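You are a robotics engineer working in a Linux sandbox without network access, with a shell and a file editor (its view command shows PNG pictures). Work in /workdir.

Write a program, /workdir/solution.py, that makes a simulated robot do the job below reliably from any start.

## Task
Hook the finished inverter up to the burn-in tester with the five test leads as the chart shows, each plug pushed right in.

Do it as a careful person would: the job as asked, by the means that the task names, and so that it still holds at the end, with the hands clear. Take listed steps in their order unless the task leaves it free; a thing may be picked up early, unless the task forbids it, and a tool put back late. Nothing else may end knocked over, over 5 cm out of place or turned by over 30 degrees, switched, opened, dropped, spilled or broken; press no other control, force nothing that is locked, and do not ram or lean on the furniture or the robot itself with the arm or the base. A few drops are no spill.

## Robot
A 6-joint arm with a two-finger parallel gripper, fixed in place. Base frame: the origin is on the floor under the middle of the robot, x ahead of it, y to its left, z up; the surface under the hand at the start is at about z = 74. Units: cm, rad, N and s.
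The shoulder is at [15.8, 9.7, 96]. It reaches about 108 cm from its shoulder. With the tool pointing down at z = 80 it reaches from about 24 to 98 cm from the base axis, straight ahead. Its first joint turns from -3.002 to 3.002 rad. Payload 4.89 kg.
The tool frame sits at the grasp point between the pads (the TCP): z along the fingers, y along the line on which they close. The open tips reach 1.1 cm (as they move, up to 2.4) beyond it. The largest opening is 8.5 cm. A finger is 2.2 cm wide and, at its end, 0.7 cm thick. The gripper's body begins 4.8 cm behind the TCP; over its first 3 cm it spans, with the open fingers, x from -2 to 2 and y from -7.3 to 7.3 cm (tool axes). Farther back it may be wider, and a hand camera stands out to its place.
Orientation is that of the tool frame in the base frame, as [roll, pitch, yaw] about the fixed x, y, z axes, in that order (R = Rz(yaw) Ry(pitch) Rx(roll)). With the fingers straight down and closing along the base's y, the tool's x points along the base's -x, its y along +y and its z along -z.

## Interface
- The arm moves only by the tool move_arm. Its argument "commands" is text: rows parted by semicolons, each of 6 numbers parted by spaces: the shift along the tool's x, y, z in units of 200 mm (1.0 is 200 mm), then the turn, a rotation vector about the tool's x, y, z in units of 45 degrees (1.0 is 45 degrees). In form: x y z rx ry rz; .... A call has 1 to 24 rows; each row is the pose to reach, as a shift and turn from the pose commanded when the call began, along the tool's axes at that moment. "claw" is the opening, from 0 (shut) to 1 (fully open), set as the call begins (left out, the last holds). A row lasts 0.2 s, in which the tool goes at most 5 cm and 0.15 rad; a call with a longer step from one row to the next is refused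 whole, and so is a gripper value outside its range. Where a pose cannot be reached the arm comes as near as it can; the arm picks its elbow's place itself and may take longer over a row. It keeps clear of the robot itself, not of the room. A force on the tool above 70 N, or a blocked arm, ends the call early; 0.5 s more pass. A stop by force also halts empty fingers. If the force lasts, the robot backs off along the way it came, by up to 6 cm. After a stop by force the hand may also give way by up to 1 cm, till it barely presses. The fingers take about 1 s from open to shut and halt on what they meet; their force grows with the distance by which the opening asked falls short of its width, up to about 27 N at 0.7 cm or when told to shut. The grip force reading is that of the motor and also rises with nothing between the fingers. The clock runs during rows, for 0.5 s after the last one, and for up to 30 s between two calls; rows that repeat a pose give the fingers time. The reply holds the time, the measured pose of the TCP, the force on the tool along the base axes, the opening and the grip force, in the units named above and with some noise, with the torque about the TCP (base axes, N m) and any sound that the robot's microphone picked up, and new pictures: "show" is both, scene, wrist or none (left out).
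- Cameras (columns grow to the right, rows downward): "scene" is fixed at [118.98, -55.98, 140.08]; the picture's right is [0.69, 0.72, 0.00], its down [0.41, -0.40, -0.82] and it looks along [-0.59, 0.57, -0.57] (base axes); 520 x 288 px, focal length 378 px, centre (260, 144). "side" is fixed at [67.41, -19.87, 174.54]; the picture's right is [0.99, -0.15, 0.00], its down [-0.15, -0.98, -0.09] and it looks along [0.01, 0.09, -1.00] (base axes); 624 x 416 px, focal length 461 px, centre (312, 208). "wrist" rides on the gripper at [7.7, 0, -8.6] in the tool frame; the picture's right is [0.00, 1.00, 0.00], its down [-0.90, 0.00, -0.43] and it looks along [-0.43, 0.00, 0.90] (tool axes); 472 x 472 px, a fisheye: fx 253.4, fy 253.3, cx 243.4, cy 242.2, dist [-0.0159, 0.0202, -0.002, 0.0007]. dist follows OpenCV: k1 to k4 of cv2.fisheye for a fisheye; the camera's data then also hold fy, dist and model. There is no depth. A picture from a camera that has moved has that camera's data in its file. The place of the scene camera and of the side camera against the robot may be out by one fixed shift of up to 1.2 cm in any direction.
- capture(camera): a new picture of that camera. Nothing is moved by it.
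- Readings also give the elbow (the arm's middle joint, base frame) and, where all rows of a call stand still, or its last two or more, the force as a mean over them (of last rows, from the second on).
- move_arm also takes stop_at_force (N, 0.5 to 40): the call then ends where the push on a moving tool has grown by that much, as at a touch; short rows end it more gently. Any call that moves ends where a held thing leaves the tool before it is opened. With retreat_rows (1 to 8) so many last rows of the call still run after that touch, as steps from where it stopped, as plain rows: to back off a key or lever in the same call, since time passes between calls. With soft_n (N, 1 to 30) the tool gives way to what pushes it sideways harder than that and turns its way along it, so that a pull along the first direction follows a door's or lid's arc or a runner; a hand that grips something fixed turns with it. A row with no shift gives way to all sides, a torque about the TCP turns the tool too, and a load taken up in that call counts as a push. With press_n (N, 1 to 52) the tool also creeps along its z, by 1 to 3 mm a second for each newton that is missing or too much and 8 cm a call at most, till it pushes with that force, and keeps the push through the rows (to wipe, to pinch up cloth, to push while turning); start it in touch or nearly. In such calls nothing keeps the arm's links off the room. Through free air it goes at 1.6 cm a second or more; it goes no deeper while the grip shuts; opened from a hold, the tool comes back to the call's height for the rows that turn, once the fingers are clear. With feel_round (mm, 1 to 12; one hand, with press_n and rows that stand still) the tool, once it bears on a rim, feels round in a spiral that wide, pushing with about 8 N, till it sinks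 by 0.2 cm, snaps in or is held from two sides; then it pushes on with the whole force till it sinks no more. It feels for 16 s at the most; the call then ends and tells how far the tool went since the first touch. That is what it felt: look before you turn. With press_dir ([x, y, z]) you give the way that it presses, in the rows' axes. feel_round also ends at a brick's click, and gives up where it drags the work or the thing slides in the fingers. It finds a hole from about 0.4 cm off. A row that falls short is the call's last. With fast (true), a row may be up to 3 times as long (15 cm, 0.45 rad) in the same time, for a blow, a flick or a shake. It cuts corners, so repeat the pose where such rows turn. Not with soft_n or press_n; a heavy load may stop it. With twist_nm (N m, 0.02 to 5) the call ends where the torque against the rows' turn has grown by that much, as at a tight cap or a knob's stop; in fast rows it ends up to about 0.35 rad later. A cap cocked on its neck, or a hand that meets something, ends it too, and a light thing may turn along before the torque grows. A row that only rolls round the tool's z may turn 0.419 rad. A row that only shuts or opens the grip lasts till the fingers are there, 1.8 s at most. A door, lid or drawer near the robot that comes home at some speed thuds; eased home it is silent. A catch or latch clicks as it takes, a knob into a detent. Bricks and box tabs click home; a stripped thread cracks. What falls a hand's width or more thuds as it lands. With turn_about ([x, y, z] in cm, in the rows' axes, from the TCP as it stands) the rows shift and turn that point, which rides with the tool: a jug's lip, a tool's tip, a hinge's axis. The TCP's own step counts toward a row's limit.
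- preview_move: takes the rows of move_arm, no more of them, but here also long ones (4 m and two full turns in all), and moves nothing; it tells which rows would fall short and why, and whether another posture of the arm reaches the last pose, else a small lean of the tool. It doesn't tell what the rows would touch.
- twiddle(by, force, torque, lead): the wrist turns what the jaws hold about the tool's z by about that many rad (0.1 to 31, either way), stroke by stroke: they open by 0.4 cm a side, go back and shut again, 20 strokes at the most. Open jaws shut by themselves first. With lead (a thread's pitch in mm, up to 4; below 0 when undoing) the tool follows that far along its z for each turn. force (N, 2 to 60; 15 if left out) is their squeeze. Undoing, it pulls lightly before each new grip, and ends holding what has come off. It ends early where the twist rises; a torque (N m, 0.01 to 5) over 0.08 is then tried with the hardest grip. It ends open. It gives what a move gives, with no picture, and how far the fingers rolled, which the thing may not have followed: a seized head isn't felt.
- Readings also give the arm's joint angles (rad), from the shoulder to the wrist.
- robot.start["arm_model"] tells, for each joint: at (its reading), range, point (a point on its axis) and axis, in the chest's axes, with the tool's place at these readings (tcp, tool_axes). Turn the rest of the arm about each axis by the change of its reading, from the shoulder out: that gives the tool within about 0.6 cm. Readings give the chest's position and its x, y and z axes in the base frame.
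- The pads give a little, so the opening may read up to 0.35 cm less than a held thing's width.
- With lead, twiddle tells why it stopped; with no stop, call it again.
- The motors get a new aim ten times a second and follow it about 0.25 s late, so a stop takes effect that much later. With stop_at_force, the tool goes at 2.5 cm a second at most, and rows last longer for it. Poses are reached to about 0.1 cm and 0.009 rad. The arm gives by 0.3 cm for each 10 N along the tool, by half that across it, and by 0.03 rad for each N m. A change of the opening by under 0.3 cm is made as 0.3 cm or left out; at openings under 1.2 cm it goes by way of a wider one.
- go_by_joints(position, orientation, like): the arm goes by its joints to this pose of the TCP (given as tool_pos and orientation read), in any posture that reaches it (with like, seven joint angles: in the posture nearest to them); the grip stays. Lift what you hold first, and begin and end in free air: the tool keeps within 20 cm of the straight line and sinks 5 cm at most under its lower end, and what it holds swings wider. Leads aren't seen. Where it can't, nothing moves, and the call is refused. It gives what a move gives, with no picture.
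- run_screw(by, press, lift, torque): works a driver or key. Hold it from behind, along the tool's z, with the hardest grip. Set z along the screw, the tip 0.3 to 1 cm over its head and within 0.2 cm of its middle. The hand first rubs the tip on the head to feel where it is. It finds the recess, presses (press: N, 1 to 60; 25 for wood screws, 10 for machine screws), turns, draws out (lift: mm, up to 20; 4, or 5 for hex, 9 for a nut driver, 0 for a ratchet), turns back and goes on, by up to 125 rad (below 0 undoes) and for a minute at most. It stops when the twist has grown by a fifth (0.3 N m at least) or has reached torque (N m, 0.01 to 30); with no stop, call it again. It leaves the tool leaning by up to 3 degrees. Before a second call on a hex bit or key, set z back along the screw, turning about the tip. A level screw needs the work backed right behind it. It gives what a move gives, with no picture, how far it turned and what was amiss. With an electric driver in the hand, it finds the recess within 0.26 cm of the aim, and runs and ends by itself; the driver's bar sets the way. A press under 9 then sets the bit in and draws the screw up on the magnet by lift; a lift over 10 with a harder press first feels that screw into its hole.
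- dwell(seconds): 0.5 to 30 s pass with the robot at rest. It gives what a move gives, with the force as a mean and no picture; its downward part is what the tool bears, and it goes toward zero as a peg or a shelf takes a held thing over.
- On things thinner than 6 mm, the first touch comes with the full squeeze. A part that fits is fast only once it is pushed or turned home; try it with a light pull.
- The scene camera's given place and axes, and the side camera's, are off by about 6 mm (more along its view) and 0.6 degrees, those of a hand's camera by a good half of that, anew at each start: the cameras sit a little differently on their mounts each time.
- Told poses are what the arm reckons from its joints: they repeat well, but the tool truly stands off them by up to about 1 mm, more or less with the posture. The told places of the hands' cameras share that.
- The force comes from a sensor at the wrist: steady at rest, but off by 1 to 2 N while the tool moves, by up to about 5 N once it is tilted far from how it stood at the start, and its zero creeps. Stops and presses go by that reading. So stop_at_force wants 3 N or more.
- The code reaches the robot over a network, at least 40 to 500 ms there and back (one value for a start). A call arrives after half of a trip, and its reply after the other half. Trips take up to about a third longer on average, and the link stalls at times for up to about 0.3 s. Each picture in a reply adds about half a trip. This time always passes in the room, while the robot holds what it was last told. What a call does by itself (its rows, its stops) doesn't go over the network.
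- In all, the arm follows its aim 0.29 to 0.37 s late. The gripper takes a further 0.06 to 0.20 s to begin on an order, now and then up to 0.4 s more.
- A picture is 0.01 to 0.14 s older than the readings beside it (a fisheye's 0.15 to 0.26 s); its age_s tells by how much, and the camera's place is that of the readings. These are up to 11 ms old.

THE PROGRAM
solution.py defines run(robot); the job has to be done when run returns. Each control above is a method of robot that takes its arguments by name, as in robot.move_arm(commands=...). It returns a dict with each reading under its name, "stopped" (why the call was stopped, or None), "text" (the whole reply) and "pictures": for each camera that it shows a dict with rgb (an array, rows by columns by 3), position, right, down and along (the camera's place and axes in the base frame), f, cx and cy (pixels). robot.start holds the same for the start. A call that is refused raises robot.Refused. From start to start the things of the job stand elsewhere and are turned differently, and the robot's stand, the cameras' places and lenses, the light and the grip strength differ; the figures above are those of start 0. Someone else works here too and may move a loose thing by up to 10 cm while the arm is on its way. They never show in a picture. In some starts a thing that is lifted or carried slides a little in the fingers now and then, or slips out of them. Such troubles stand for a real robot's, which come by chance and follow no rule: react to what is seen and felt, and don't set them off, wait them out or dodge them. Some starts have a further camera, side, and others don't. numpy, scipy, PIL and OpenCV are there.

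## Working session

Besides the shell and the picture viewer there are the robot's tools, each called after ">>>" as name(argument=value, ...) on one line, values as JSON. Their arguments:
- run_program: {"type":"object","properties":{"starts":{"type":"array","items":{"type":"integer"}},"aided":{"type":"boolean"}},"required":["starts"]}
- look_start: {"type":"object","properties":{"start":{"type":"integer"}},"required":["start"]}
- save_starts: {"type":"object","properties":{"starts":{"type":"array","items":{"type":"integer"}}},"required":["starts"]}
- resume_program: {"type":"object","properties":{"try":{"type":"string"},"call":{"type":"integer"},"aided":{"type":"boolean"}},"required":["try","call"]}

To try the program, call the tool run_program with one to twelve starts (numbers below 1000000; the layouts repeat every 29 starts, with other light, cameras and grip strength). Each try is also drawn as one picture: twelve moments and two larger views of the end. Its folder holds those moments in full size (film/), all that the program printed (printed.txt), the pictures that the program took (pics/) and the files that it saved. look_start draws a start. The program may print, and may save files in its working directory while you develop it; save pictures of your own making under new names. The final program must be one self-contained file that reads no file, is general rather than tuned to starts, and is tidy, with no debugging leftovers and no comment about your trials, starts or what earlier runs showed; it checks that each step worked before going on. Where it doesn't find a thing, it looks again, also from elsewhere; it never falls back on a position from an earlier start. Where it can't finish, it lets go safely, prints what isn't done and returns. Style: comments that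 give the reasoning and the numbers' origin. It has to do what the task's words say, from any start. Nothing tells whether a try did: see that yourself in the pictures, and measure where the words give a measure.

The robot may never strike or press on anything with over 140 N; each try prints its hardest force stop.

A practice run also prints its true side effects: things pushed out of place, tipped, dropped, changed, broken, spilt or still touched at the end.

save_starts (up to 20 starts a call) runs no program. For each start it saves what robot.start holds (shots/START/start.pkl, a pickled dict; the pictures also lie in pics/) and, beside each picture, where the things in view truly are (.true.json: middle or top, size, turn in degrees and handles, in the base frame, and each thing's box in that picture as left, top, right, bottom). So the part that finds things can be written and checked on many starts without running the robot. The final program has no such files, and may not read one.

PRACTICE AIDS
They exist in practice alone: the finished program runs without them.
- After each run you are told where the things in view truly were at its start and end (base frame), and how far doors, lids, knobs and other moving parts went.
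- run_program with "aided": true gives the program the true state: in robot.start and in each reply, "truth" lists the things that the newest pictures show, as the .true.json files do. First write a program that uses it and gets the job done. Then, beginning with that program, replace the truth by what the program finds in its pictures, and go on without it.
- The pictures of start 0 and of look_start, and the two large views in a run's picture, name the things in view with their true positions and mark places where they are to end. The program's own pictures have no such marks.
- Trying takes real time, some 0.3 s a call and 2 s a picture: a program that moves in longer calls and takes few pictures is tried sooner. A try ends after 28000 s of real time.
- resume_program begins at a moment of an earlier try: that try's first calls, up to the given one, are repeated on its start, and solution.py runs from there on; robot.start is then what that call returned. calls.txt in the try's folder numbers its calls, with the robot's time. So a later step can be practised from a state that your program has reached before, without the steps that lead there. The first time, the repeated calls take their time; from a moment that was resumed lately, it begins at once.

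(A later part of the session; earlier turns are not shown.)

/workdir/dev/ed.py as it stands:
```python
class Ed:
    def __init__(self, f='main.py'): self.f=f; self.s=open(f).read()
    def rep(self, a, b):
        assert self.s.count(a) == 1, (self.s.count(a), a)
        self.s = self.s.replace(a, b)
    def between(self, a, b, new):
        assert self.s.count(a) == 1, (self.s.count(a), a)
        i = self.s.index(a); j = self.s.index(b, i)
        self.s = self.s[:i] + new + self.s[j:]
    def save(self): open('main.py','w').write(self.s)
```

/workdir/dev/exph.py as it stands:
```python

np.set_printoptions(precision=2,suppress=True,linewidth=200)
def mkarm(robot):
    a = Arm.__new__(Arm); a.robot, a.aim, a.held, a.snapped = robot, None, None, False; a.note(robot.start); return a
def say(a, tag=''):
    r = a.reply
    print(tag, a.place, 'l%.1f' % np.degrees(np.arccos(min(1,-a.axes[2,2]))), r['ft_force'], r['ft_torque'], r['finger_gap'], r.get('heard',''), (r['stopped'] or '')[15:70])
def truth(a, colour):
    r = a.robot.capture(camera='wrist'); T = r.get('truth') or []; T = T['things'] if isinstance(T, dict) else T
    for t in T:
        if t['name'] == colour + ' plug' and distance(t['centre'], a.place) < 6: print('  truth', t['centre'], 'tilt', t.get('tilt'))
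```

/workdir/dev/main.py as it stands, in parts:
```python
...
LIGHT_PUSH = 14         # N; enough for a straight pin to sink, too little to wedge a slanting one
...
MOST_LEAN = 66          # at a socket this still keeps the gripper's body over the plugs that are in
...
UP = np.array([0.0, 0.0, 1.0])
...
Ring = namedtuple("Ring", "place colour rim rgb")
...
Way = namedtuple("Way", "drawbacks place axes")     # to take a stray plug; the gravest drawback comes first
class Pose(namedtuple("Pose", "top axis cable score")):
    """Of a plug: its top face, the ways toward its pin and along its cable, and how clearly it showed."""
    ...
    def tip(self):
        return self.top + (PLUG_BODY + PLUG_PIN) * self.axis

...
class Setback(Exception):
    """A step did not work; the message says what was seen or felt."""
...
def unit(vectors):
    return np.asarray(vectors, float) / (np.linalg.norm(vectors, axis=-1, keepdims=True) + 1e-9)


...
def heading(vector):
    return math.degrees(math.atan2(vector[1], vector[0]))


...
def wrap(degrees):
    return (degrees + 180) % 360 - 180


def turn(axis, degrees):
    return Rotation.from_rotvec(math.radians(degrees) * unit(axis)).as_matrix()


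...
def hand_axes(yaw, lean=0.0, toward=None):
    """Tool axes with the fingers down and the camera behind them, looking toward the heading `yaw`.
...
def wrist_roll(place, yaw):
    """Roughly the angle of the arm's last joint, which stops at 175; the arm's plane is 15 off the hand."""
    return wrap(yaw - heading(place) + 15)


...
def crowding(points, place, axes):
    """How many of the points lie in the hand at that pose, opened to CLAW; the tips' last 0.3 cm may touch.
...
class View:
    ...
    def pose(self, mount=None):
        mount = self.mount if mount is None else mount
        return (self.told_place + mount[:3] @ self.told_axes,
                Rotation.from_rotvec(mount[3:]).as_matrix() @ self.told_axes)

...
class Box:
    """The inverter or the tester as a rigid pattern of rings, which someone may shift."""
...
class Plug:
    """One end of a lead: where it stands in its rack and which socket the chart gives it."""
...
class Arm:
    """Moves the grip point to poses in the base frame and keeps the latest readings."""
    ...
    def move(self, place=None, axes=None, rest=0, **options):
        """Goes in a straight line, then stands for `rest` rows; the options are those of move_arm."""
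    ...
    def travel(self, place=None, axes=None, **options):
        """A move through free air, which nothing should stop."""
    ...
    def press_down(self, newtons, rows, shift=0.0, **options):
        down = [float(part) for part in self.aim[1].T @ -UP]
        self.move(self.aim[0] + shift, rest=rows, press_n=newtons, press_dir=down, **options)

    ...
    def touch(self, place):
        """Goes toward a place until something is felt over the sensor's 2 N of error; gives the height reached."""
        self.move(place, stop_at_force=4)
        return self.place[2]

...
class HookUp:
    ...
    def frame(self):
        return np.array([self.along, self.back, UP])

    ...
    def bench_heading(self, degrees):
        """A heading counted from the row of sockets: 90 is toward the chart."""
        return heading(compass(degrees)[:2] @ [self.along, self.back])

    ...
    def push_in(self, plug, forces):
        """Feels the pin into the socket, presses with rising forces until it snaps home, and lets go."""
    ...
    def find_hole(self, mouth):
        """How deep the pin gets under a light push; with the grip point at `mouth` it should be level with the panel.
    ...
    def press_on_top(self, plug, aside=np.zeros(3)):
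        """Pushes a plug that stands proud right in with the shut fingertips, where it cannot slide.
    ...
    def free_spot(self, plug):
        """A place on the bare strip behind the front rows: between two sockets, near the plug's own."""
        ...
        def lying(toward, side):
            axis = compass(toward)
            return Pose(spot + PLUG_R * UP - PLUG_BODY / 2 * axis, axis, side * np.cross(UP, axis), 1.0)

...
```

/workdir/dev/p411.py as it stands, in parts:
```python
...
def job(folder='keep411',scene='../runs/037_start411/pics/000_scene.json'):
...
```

```bash
cd /workdir/dev && cp main_v11.py main.py && python - <<'EOF'
from ed import Ed
e=Ed()
e.rep('''    def move(self, place=None, axes=None, rest=0, **options):
        """Goes in a straight line, then stands for `rest` rows; the options are those of move_arm."""
''','''    def move(self, place=None, axes=None, rest=0, least_rows=1, **options):
        """Goes in a straight line, then stands for `rest` rows; the options are those of move_arm."""
''')
e.rep('count = max(1, math.ceil(','count = max(least_rows, math.ceil(')
e.between('    def tap(self, place):','    def lower_to','''    def feel(self, place):
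        """A slow touch, for a pin. The arm stops 0.3 s late, which at full speed swings a slanting plug further."""
        self.move(place, least_rows=24, stop_at_force=4)
        return self.place[2]

    def tap(self, place):
        """Hops over to a place, high enough to lift a pin out of a hole's mouth, and gives where it touches down."""
        self.travel(place + 1.0 * UP)
        self.feel(place - 0.9 * UP)
        return self.place

''')
e.between('    def find_hole(self, mouth):','    def rock_in','''    def find_hole(self, mouth):
        """How deep the pin gets under a light push; with the grip point at `mouth` it should be level with the panel.

        The spiral is only for a pin that is in the hole's mouth. On the panel it would drag a slanting plug askew.
        """
        self.arm.touch(mouth + 2.0 * UP)
        if self.arm.stopped:        # under 0.6 cm of its body are then left between the pads
            raise Setback("it has slid too far in the fingers")
        proud = self.arm.feel(mouth - 0.8 * UP) - mouth[2]
        if proud < -0.2:
            self.arm.press_down(LIGHT_PUSH, 9, feel_round=4)
            if self.arm.stopped and self.arm.place[2] < mouth[2] - 0.25:
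                return mouth[2] - self.arm.place[2]
        return self.tap_about(mouth + max(proud, 0) * UP)

    def tap_about(self, mouth):
        """Searches by taps, mainly along the line on which a pin swings between the pads; gives the pin's depth.

        A pin drops by 0.2 cm or more within 0.15 cm of the hole, so taps 0.2 cm apart do not skip it.
        They push the plug back little by little, so only the last five tell the panel's level.
        """
        line, across = swing_line(self.arm.axes), self.arm.axes[:, 1]
        offsets = itertools.product(range(-10, 11), (-1, 0, 1))
        taps, level = [], mouth[2]
        for u, v in sorted(offsets, key=lambda offset: abs(offset[0]) + 5 * abs(offset[1])):
            taps = [*taps[-4:], self.arm.tap(np.r_[(mouth + 0.2 * (u * line + v * across))[:2], level])]
            lowest, level = min(taps, key=itemgetter(2)), statistics.median_high(tap[2] for tap in taps)
            if lowest[2] < level - 0.18:
                if lowest is not taps[-1]:
                    self.arm.tap(np.r_[lowest[:2], level])
                self.arm.press_down(LIGHT_PUSH, 7)
                return level - self.arm.place[2]
        raise Setback("the pin did not find the hole")

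''')
e.rep('import math\n','import math\nimport statistics\n')
e.rep('touch = self.arm.touch(caught - 1.0 * UP)','touch = self.arm.feel(caught - 1.0 * UP)')
e.between('        # The likeliest tilt is the one','        return (self.arm.snapped','''        # A plug that slips turns about its middle, 2.7 cm from the tip. Leaning by over 40 the camera is too low.
        swung = (pin - self.arm.place - grip.tip) @ swing_line(grip.axes)
        likely = math.degrees(math.asin(np.clip(swung / 2.7, -1, 1)))
        tilted = [grip.axes @ turn([0, 1, 0], tilt) for tilt in likely + np.array([0, -7, 7, -14, 14])
                  if -MOST_LEAN - 7 <= self.arm.held.lean - tilt <= 40]
''')
e.rep('''def overreach(place, axes):''','''def swing_line(axes):
    """The level line along which a hanging pin moves when its plug turns between the pads."""
    return unit(np.cross(axes[:, 1], UP))


def overreach(place, axes):''')
# winding
e.rep('''        Best is one with room for the hand, then one where both fingers reach equally far down,
        then one from which the plug can be held upright.
''','''        Best is one with room for the hand, then one where both fingers reach equally far down, then one
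        from which the plug can be held upright, unless the wrist's way there winds the cable round it.
''')
e.rep('''            return Way((crowding(points, place, axes), abs(axes[2, 1]) > 0.2, not fit,
                        abs(wrist_roll(spot, yaw)) > 100), place, axes)
''','''            roll = wrist_roll(spot, yaw)
            from_front = roll + wrap(heading(pose.cable) - yaw) - wrist_roll(spot, self.bench_heading(-90))
            return Way((crowding(points, place, axes), abs(axes[2, 1]) > 0.2, fit and abs(from_front) > 210,
                        not fit, abs(roll) > 100), place, axes)
''')
e.rep('drawbacks[:3])','drawbacks[:-1])')
e.rep('''            return abs(wrap(heading(lying(toward, side).cable) - wanted)) + 15 * (plug.tries + 1) * risks
''','''            # Counted along the wrist's way, so that a whole turn of the cable does not pass for none.
            rolled = roll_between(spot, self.arm.axes, axes)
            off = wrap(cable - wanted) + rolled + wrap(heading(lying(toward, side).cable) - cable - rolled)
            return abs(off) + 15 * (plug.tries + 1) * risks + 1000 * (abs(off) > 180)
''')
e.rep('''        held, spot = self.arm.held, self.free_spot(plug)
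''','''        held, spot = self.arm.held, self.free_spot(plug)
        cable = heading(self.arm.axes @ held.cable)
''')
e.rep('''def allowed_yaw(''','''def roll_between(place, first_axes, second_axes):
    return wrist_roll(place, heading(-second_axes[:, 0])) - wrist_roll(place, heading(-first_axes[:, 0]))


def allowed_yaw(''')
e.rep('''            now, then = (wrist_roll(middle, heading(-frame[:, 0])) for frame in (self.aim[1], axes))
            if abs(then - now) > 150:       # the short way round might lead past the last joint's stop
                halfway = hand_axes(heading(-axes[:, 0]) - (then - now) / 2)
''','''            rolled = roll_between(middle, self.aim[1], axes)
            if abs(rolled) > 150:       # the short way round might lead past the last joint's stop
                halfway = hand_axes(heading(-axes[:, 0]) - rolled / 2)
''')
e.save()
EOF
awk 'length>120' main.py
cat > mkres.py <<'EOF'
from p411 import *
import pickle,base64
F='../runs/064_start475/pics'
j=job(F,F+'/001_scene.json')
S=dict(mount=j.mount,cast=j.cast,centre=j.centre,along=j.along,back=j.back,hues=j.hues)
B=[(b.name,b.places,b.colours) for b in j.boxes]
Ld={c:[(p.rack.top,p.index) for p in e] for c,e in j.leads.items()}
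print('STATE=%r'%base64.b64encode(pickle.dumps((S,B,Ld))))
print('''
def mkjob(robot):
    import pickle,base64
    S,B,Ld=pickle.loads(base64.b64decode(STATE))
    j=HookUp.__new__(HookUp); j.robot=robot; j.arm=mkarm(robot); j.arm.camera=np.array([7.7,0,-9.6]); j.__dict__.update(S)
    j.boxes=[Box(n,[Ring(p,c,1,None) for p,c in zip(P,C)]) for n,P,C in B]
    j.leads={c:[Plug(c,e[s][0],e[1-s][0],j.boxes[s],e[s][1]) for s in (0,1)] for c,e in Ld.items()}
    return j
''')
EOF
python mkres.py > state475.py
cat > exp.py <<'EOF'

def run(robot):
    j = mkjob(robot); a = j.arm
    for p in j.leads['green']: p.home = True; p.tries = 1
    b = j.leads['blue'][0]; b.tries = 1
    a.held = Pose(np.array([0, 0, -1.2]), UP.copy(), np.array([-1., 0, 0]), 1.0)
    pd = Arm.press_down
    def pressing(self, *x, **k):
        say(self, 'before'); pd(self, *x, **k); say(self, 'press%s' % x[0]); truth(self, 'blue')
    Arm.press_down = pressing
    try:
        j.push_in(b, [22, 30, 40])
        if not b.home: j.press_on_top(b)
    except Setback as s: print('SETBACK', s)
    finally: Arm.press_down = pd
    print('home', b.home)
EOF
cat main.py exph.py state475.py exp.py > ../solution.py
```

```text
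(no output)
```

>>> resume_program(try="064_start475", call=52, aided=true)

```text
start 475: the program ran to its end; ended at 257 s after 66 calls; force stops 0; side effects: none; picture: runs/069_start475/film.png
truly, at the start (base frame, cm): red test lead middle [74.0, -14.7, 75.1]; red plug middle [53.5, -14.8, 76.9], turned 0.0 degrees; red plug middle [94.5, -14.8, 76.9], turned 180.0 degrees; black test lead middle [74.0, -11.9, 75.0]; black plug middle [50.9, -12.1, 76.9], turned 0.0 degrees; black plug middle [97.1, -12.1, 76.9], turned 180.0 degrees; brown test lead middle [74.0, -9.3, 75.1]; brown plug middle [53.5, -9.4, 76.9], turned 0.0 degrees; brown plug middle [94.5, -9.4, 76.9], turned 180.0 degrees; blue test lead middle [74.0, -6.5, 75.0]; blue plug middle [50.9, -6.7, 76.9], turned 0.0 degrees; blue plug middle [97.1, -6.7, 76.9], turned -180.0 degrees; green test lead middle [74.0, -3.9, 75.1]; green plug middle [53.5, -4.0, 76.9], turned 0.0 degrees; green plug middle [94.5, -4.0, 76.9], turned 180.0 degrees
truly, at the end (base frame, cm): red test lead middle [74.0, -14.7, 75.1]; red plug middle [53.5, -14.8, 76.9], turned 0.0 degrees; red plug middle [94.5, -14.8, 76.9], turned 180.0 degrees; black test lead middle [74.0, -11.9, 75.0]; black plug middle [50.9, -12.1, 76.9], turned 0.0 degrees; black plug middle [97.1, -12.1, 76.9], turned 180.0 degrees; brown test lead middle [74.0, -10.0, 75.1]; brown plug middle [53.5, -9.4, 76.9], turned -3.0 degrees; brown plug middle [94.5, -9.4, 76.9], turned -179.0 degrees; blue test lead middle [75.9, -7.2, 75.7]; blue plug middle [65.5, 3.6, 79.9], turned -90.0 degrees; blue plug middle [97.1, -6.7, 76.9], turned -174.0 degrees; green test lead middle [74.4, -4.7, 76.4]; green plug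 middle [69.7, 3.6, 79.9], turned -75.0 degrees; green plug middle [79.5, 3.6, 79.9], turned -110.0 degrees; finished inverter middle [60.5, 6.6, 76.6], turned 0.0 degrees
before [66.    2.29 83.16] l0.2 [0.3, -0.2, 1.3] [0.03, -0.04, 0.0] 1.29  21: the force on the tool changed by as much as was ask
press14 [66.01  2.25 83.13] l0.3 [-0.4, -1.3, 13.3] [-0.07, 0.07, 0.05] 1.29  
  truth [65.9, 2.5, 81.0] tilt 34
before [65.18  4.48 82.98] l31.5 [1.5, 0.1, 0.2] [-0.04, 0.06, -0.12] 1.29  21: the force on the tool changed by as much as was ask
press14 [65.2   4.5  82.27] l31.9 [-1.5, 0.0, 12.6] [-0.24, 0.09, -0.14] 1.29  
  truth [65.5, 3.6, 80.4] tilt 1
before [65.2   4.5  82.27] l31.9 [-1.5, 0.0, 12.6] [-0.24, 0.09, -0.14] 1.29  
press22 [65.16  4.54 81.8 ] l32.3 [0.1, 0.2, 20.2] [-0.38, 0.0, -0.1] 1.29 snap 
  truth [65.5, 3.6, 79.9] tilt 0
before [65.16  4.54 81.8 ] l32.3 [0.1, 0.2, 20.2] [-0.38, 0.0, -0.1] 1.29 snap 
press14 [65.16  4.54 81.81] l32.1 [1.4, 0.4, 13.7] [-0.3, -0.01, -0.11] 1.29  
  truth [65.5, 3.6, 79.9] tilt 0
home True
```

```bash
cd /workdir && cp dev/main_v11.py solution.py
```

```text
(no output)
```

```bash
cd /workdir && md5sum solution.py dev/main.py dev/main_v11.py && ls dev && wc -l solution.py dev/main.py && diff dev/main_v11.py dev/main.py
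```

```text
b1eb86f89a9aa531c277a6df3d5336e4  solution.py
8ce778af0fd146563243c97542a13696  dev/main.py
b1eb86f89a9aa531c277a6df3d5336e4  dev/main_v11.py
aided005.py
arm.py
build.py
calib.py
cam.py
cams.py
chart.py
drops.py
dv.py
e1.py
e2.py
e3.py
ed.py
edit.py
edit1.py
exp.py
exph.py
fake.py
force.py
hb.py
ih.py
ih_data.py
keep411
lean.py
lg.py
lib0.py
lib1.py
logs.py
loose.py
m.py
main.py
main_v1.py
main_v10.py
main_v11.py
main_v2.py
main_v3.py
main_v4.py
main_v5.py
main_v6.py
main_v7.py
main_v8.py
main_v9.py
mkres.py
mont.py
mounts.pkl
p0.py
p407.py
p411.py
p463.py
p475.py
plugs.py
rep.py
rp.py
rs.py
sh.py
sight.py
sl.py
spy.py
st.py
state475.py
survey_run.py
t1.py
t10.py
t11.py
t12.py
t13.py
t14.py
t15.py
t16.py
t17.py
t18.py
t19.py
t2.py
t20.py
t21.py
t22.py
t23.py
t24.py
t3.py
t4.py
t5.py
t6.py
t7.py
t8.py
t9.py
tail.txt
tl.py
tl2.py
tl3.py
tl4.py
tq.py
tv.py
tw.py
watch.py
wb1.pkl
wb1.py
wb2.py
wb3.py
wb4.py
wb5.py
  1309 solution.py
  1332 dev/main.py
  2641 total
11a12
> import statistics
136a138,142
> def swing_line(axes):
>     """The level line along which a hanging pin moves when its plug turns between the pads."""
>     return unit(np.cross(axes[:, 1], UP))
> 
> 
158a165,168
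> def roll_between(place, first_axes, second_axes):
>     return wrist_roll(place, heading(-second_axes[:, 0])) - wrist_roll(place, heading(-first_axes[:, 0]))
> 
> 
619c629
<     def move(self, place=None, axes=None, rest=0, **options):
---
>     def move(self, place=None, axes=None, rest=0, least_rows=1, **options):
626c636
<         count = max(1, math.ceil(max(np.linalg.norm(shift) / ROW_SHIFT, np.linalg.norm(twist) / ROW_TURN)))
---
>         count = max(least_rows, math.ceil(max(np.linalg.norm(shift) / ROW_SHIFT, np.linalg.norm(twist) / ROW_TURN)))
642,644c652,654
<             now, then = (wrist_roll(middle, heading(-frame[:, 0])) for frame in (self.aim[1], axes))
<             if abs(then - now) > 150:       # the short way round might lead past the last joint's stop
<                 halfway = hand_axes(heading(-axes[:, 0]) - (then - now) / 2)
---
>             rolled = roll_between(middle, self.aim[1], axes)
>             if abs(rolled) > 150:       # the short way round might lead past the last joint's stop
>                 halfway = hand_axes(heading(-axes[:, 0]) - rolled / 2)
677a688,692
>     def feel(self, place):
>         """A slow touch, for a pin. The arm stops 0.3 s late, which at full speed swings a slanting plug further."""
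>         self.move(place, least_rows=24, stop_at_force=4)
>         return self.place[2]
> 
681c696
<         self.touch(place - 0.9 * UP)
---
>         self.feel(place - 0.9 * UP)
976c991
<         The spiral searches 0.4 cm round. It would drag a plug that has slid in the fingers further askew.
---
>         The spiral is only for a pin that is in the hole's mouth. On the panel it would drag a slanting plug askew.
978,979c993,994
<         proud = max(self.arm.touch(mouth - 0.8 * UP) - mouth[2], 0)
<         if proud > 1.8:     # 0.8 cm of its body are then left between the pads
---
>         self.arm.touch(mouth + 2.0 * UP)
>         if self.arm.stopped:        # under 0.6 cm of its body are then left between the pads
981,982c996,997
<         mouth = mouth + proud * UP
<         if proud < 0.15:
---
>         proud = self.arm.feel(mouth - 0.8 * UP) - mouth[2]
>         if proud < -0.2:
986c1001
<         return self.tap_along(mouth)
---
>         return self.tap_about(mouth + max(proud, 0) * UP)
988,989c1003,1004
<     def tap_along(self, mouth):
<         """Searches along the line on which a pin swings between the pads; gives the pin's depth.
---
>     def tap_about(self, mouth):
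>         """Searches by taps, mainly along the line on which a pin swings between the pads; gives the pin's depth.
991,992c1006,1007
<         The hole takes a pin from 0.15 cm off, so taps 0.2 cm apart do not skip it. Each pushes the
<         plug back by up to 0.05 cm, so a tap is compared with the one before it only.
---
>         A pin drops by 0.2 cm or more within 0.15 cm of the hole, so taps 0.2 cm apart do not skip it.
>         They push the plug back little by little, so only the last five tell the panel's level.
994,1000c1009,1017
<         line = unit(np.cross(self.arm.axes[:, 1], UP))
<         before = self.arm.tap(mouth)
<         for offset in sorted(np.arange(-8, 9) * 0.2, key=abs)[1:]:
<             here = self.arm.tap(np.r_[(mouth + offset * line)[:2], before[2]])
<             if abs(here[2] - before[2]) > 0.3:
<                 if before[2] < here[2]:
<                     self.arm.tap(np.r_[before[:2], here[2]])
---
>         line, across = swing_line(self.arm.axes), self.arm.axes[:, 1]
>         offsets = itertools.product(range(-10, 11), (-1, 0, 1))
>         taps, level = [], mouth[2]
>         for u, v in sorted(offsets, key=lambda offset: abs(offset[0]) + 5 * abs(offset[1])):
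>             taps = [*taps[-4:], self.arm.tap(np.r_[(mouth + 0.2 * (u * line + v * across))[:2], level])]
>             lowest, level = min(taps, key=itemgetter(2)), statistics.median_high(tap[2] for tap in taps)
>             if lowest[2] < level - 0.18:
>                 if lowest is not taps[-1]:
>                     self.arm.tap(np.r_[lowest[:2], level])
1002,1003c1019
<                 return max(here[2], before[2]) - self.arm.place[2]
<             before = here
---
>                 return level - self.arm.place[2]
1020c1036
<             touch = self.arm.touch(caught - 1.0 * UP)
---
>             touch = self.arm.feel(caught - 1.0 * UP)
1026,1027c1042,1044
<         # The likeliest tilt is the one it has if it turned about the grip point; [::-2] is the tool's z and x.
<         likely = heading((grip.axes.T @ grip.tip)[::-2]) - heading(lever[::-2])
---
>         # A plug that slips turns about its middle, 2.7 cm from the tip. Leaning by over 40 the camera is too low.
>         swung = (pin - self.arm.place - grip.tip) @ swing_line(grip.axes)
>         likely = math.degrees(math.asin(np.clip(swung / 2.7, -1, 1)))
1029c1046
<                   if self.arm.held.lean - tilt >= -MOST_LEAN - 7]
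---
>                   if -MOST_LEAN - 7 <= self.arm.held.lean - tilt <= 40]
1130,1131c1147,1148
<         Best is one with room for the hand, then one where both fingers reach equally far down,
<         then one from which the plug can be held upright.
---
>         Best is one with room for the hand, then one where both fingers reach equally far down, then one
>         from which the plug can be held upright, unless the wrist's way there winds the cable round it.
1145,1146c1162,1165
<             return Way((crowding(points, place, axes), abs(axes[2, 1]) > 0.2, not fit,
<                         abs(wrist_roll(spot, yaw)) > 100), place, axes)
---
>             roll = wrist_roll(spot, yaw)
>             from_front = roll + wrap(heading(pose.cable) - yaw) - wrist_roll(spot, self.bench_heading(-90))
>             return Way((crowding(points, place, axes), abs(axes[2, 1]) > 0.2, fit and abs(from_front) > 210,
>                         not fit, abs(roll) > 100), place, axes)
1200a1220
>         cable = heading(self.arm.axes @ held.cable)
1212c1232
<             return any(self.ways_to_grip(lying(toward, side))[0].drawbacks[:3])
---
>             return any(self.ways_to_grip(lying(toward, side))[0].drawbacks[:-1])
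1217c1237,1240
<             return abs(wrap(heading(lying(toward, side).cable) - wanted)) + 15 * (plug.tries + 1) * risks
---
>             # Counted along the wrist's way, so that a whole turn of the cable does not pass for none.
>             rolled = roll_between(spot, self.arm.axes, axes)
>             off = wrap(cable - wanted) + rolled + wrap(heading(lying(toward, side).cable) - cable - rolled)
>             return abs(off) + 15 * (plug.tries + 1) * risks + 1000 * (abs(off) > 180)
```

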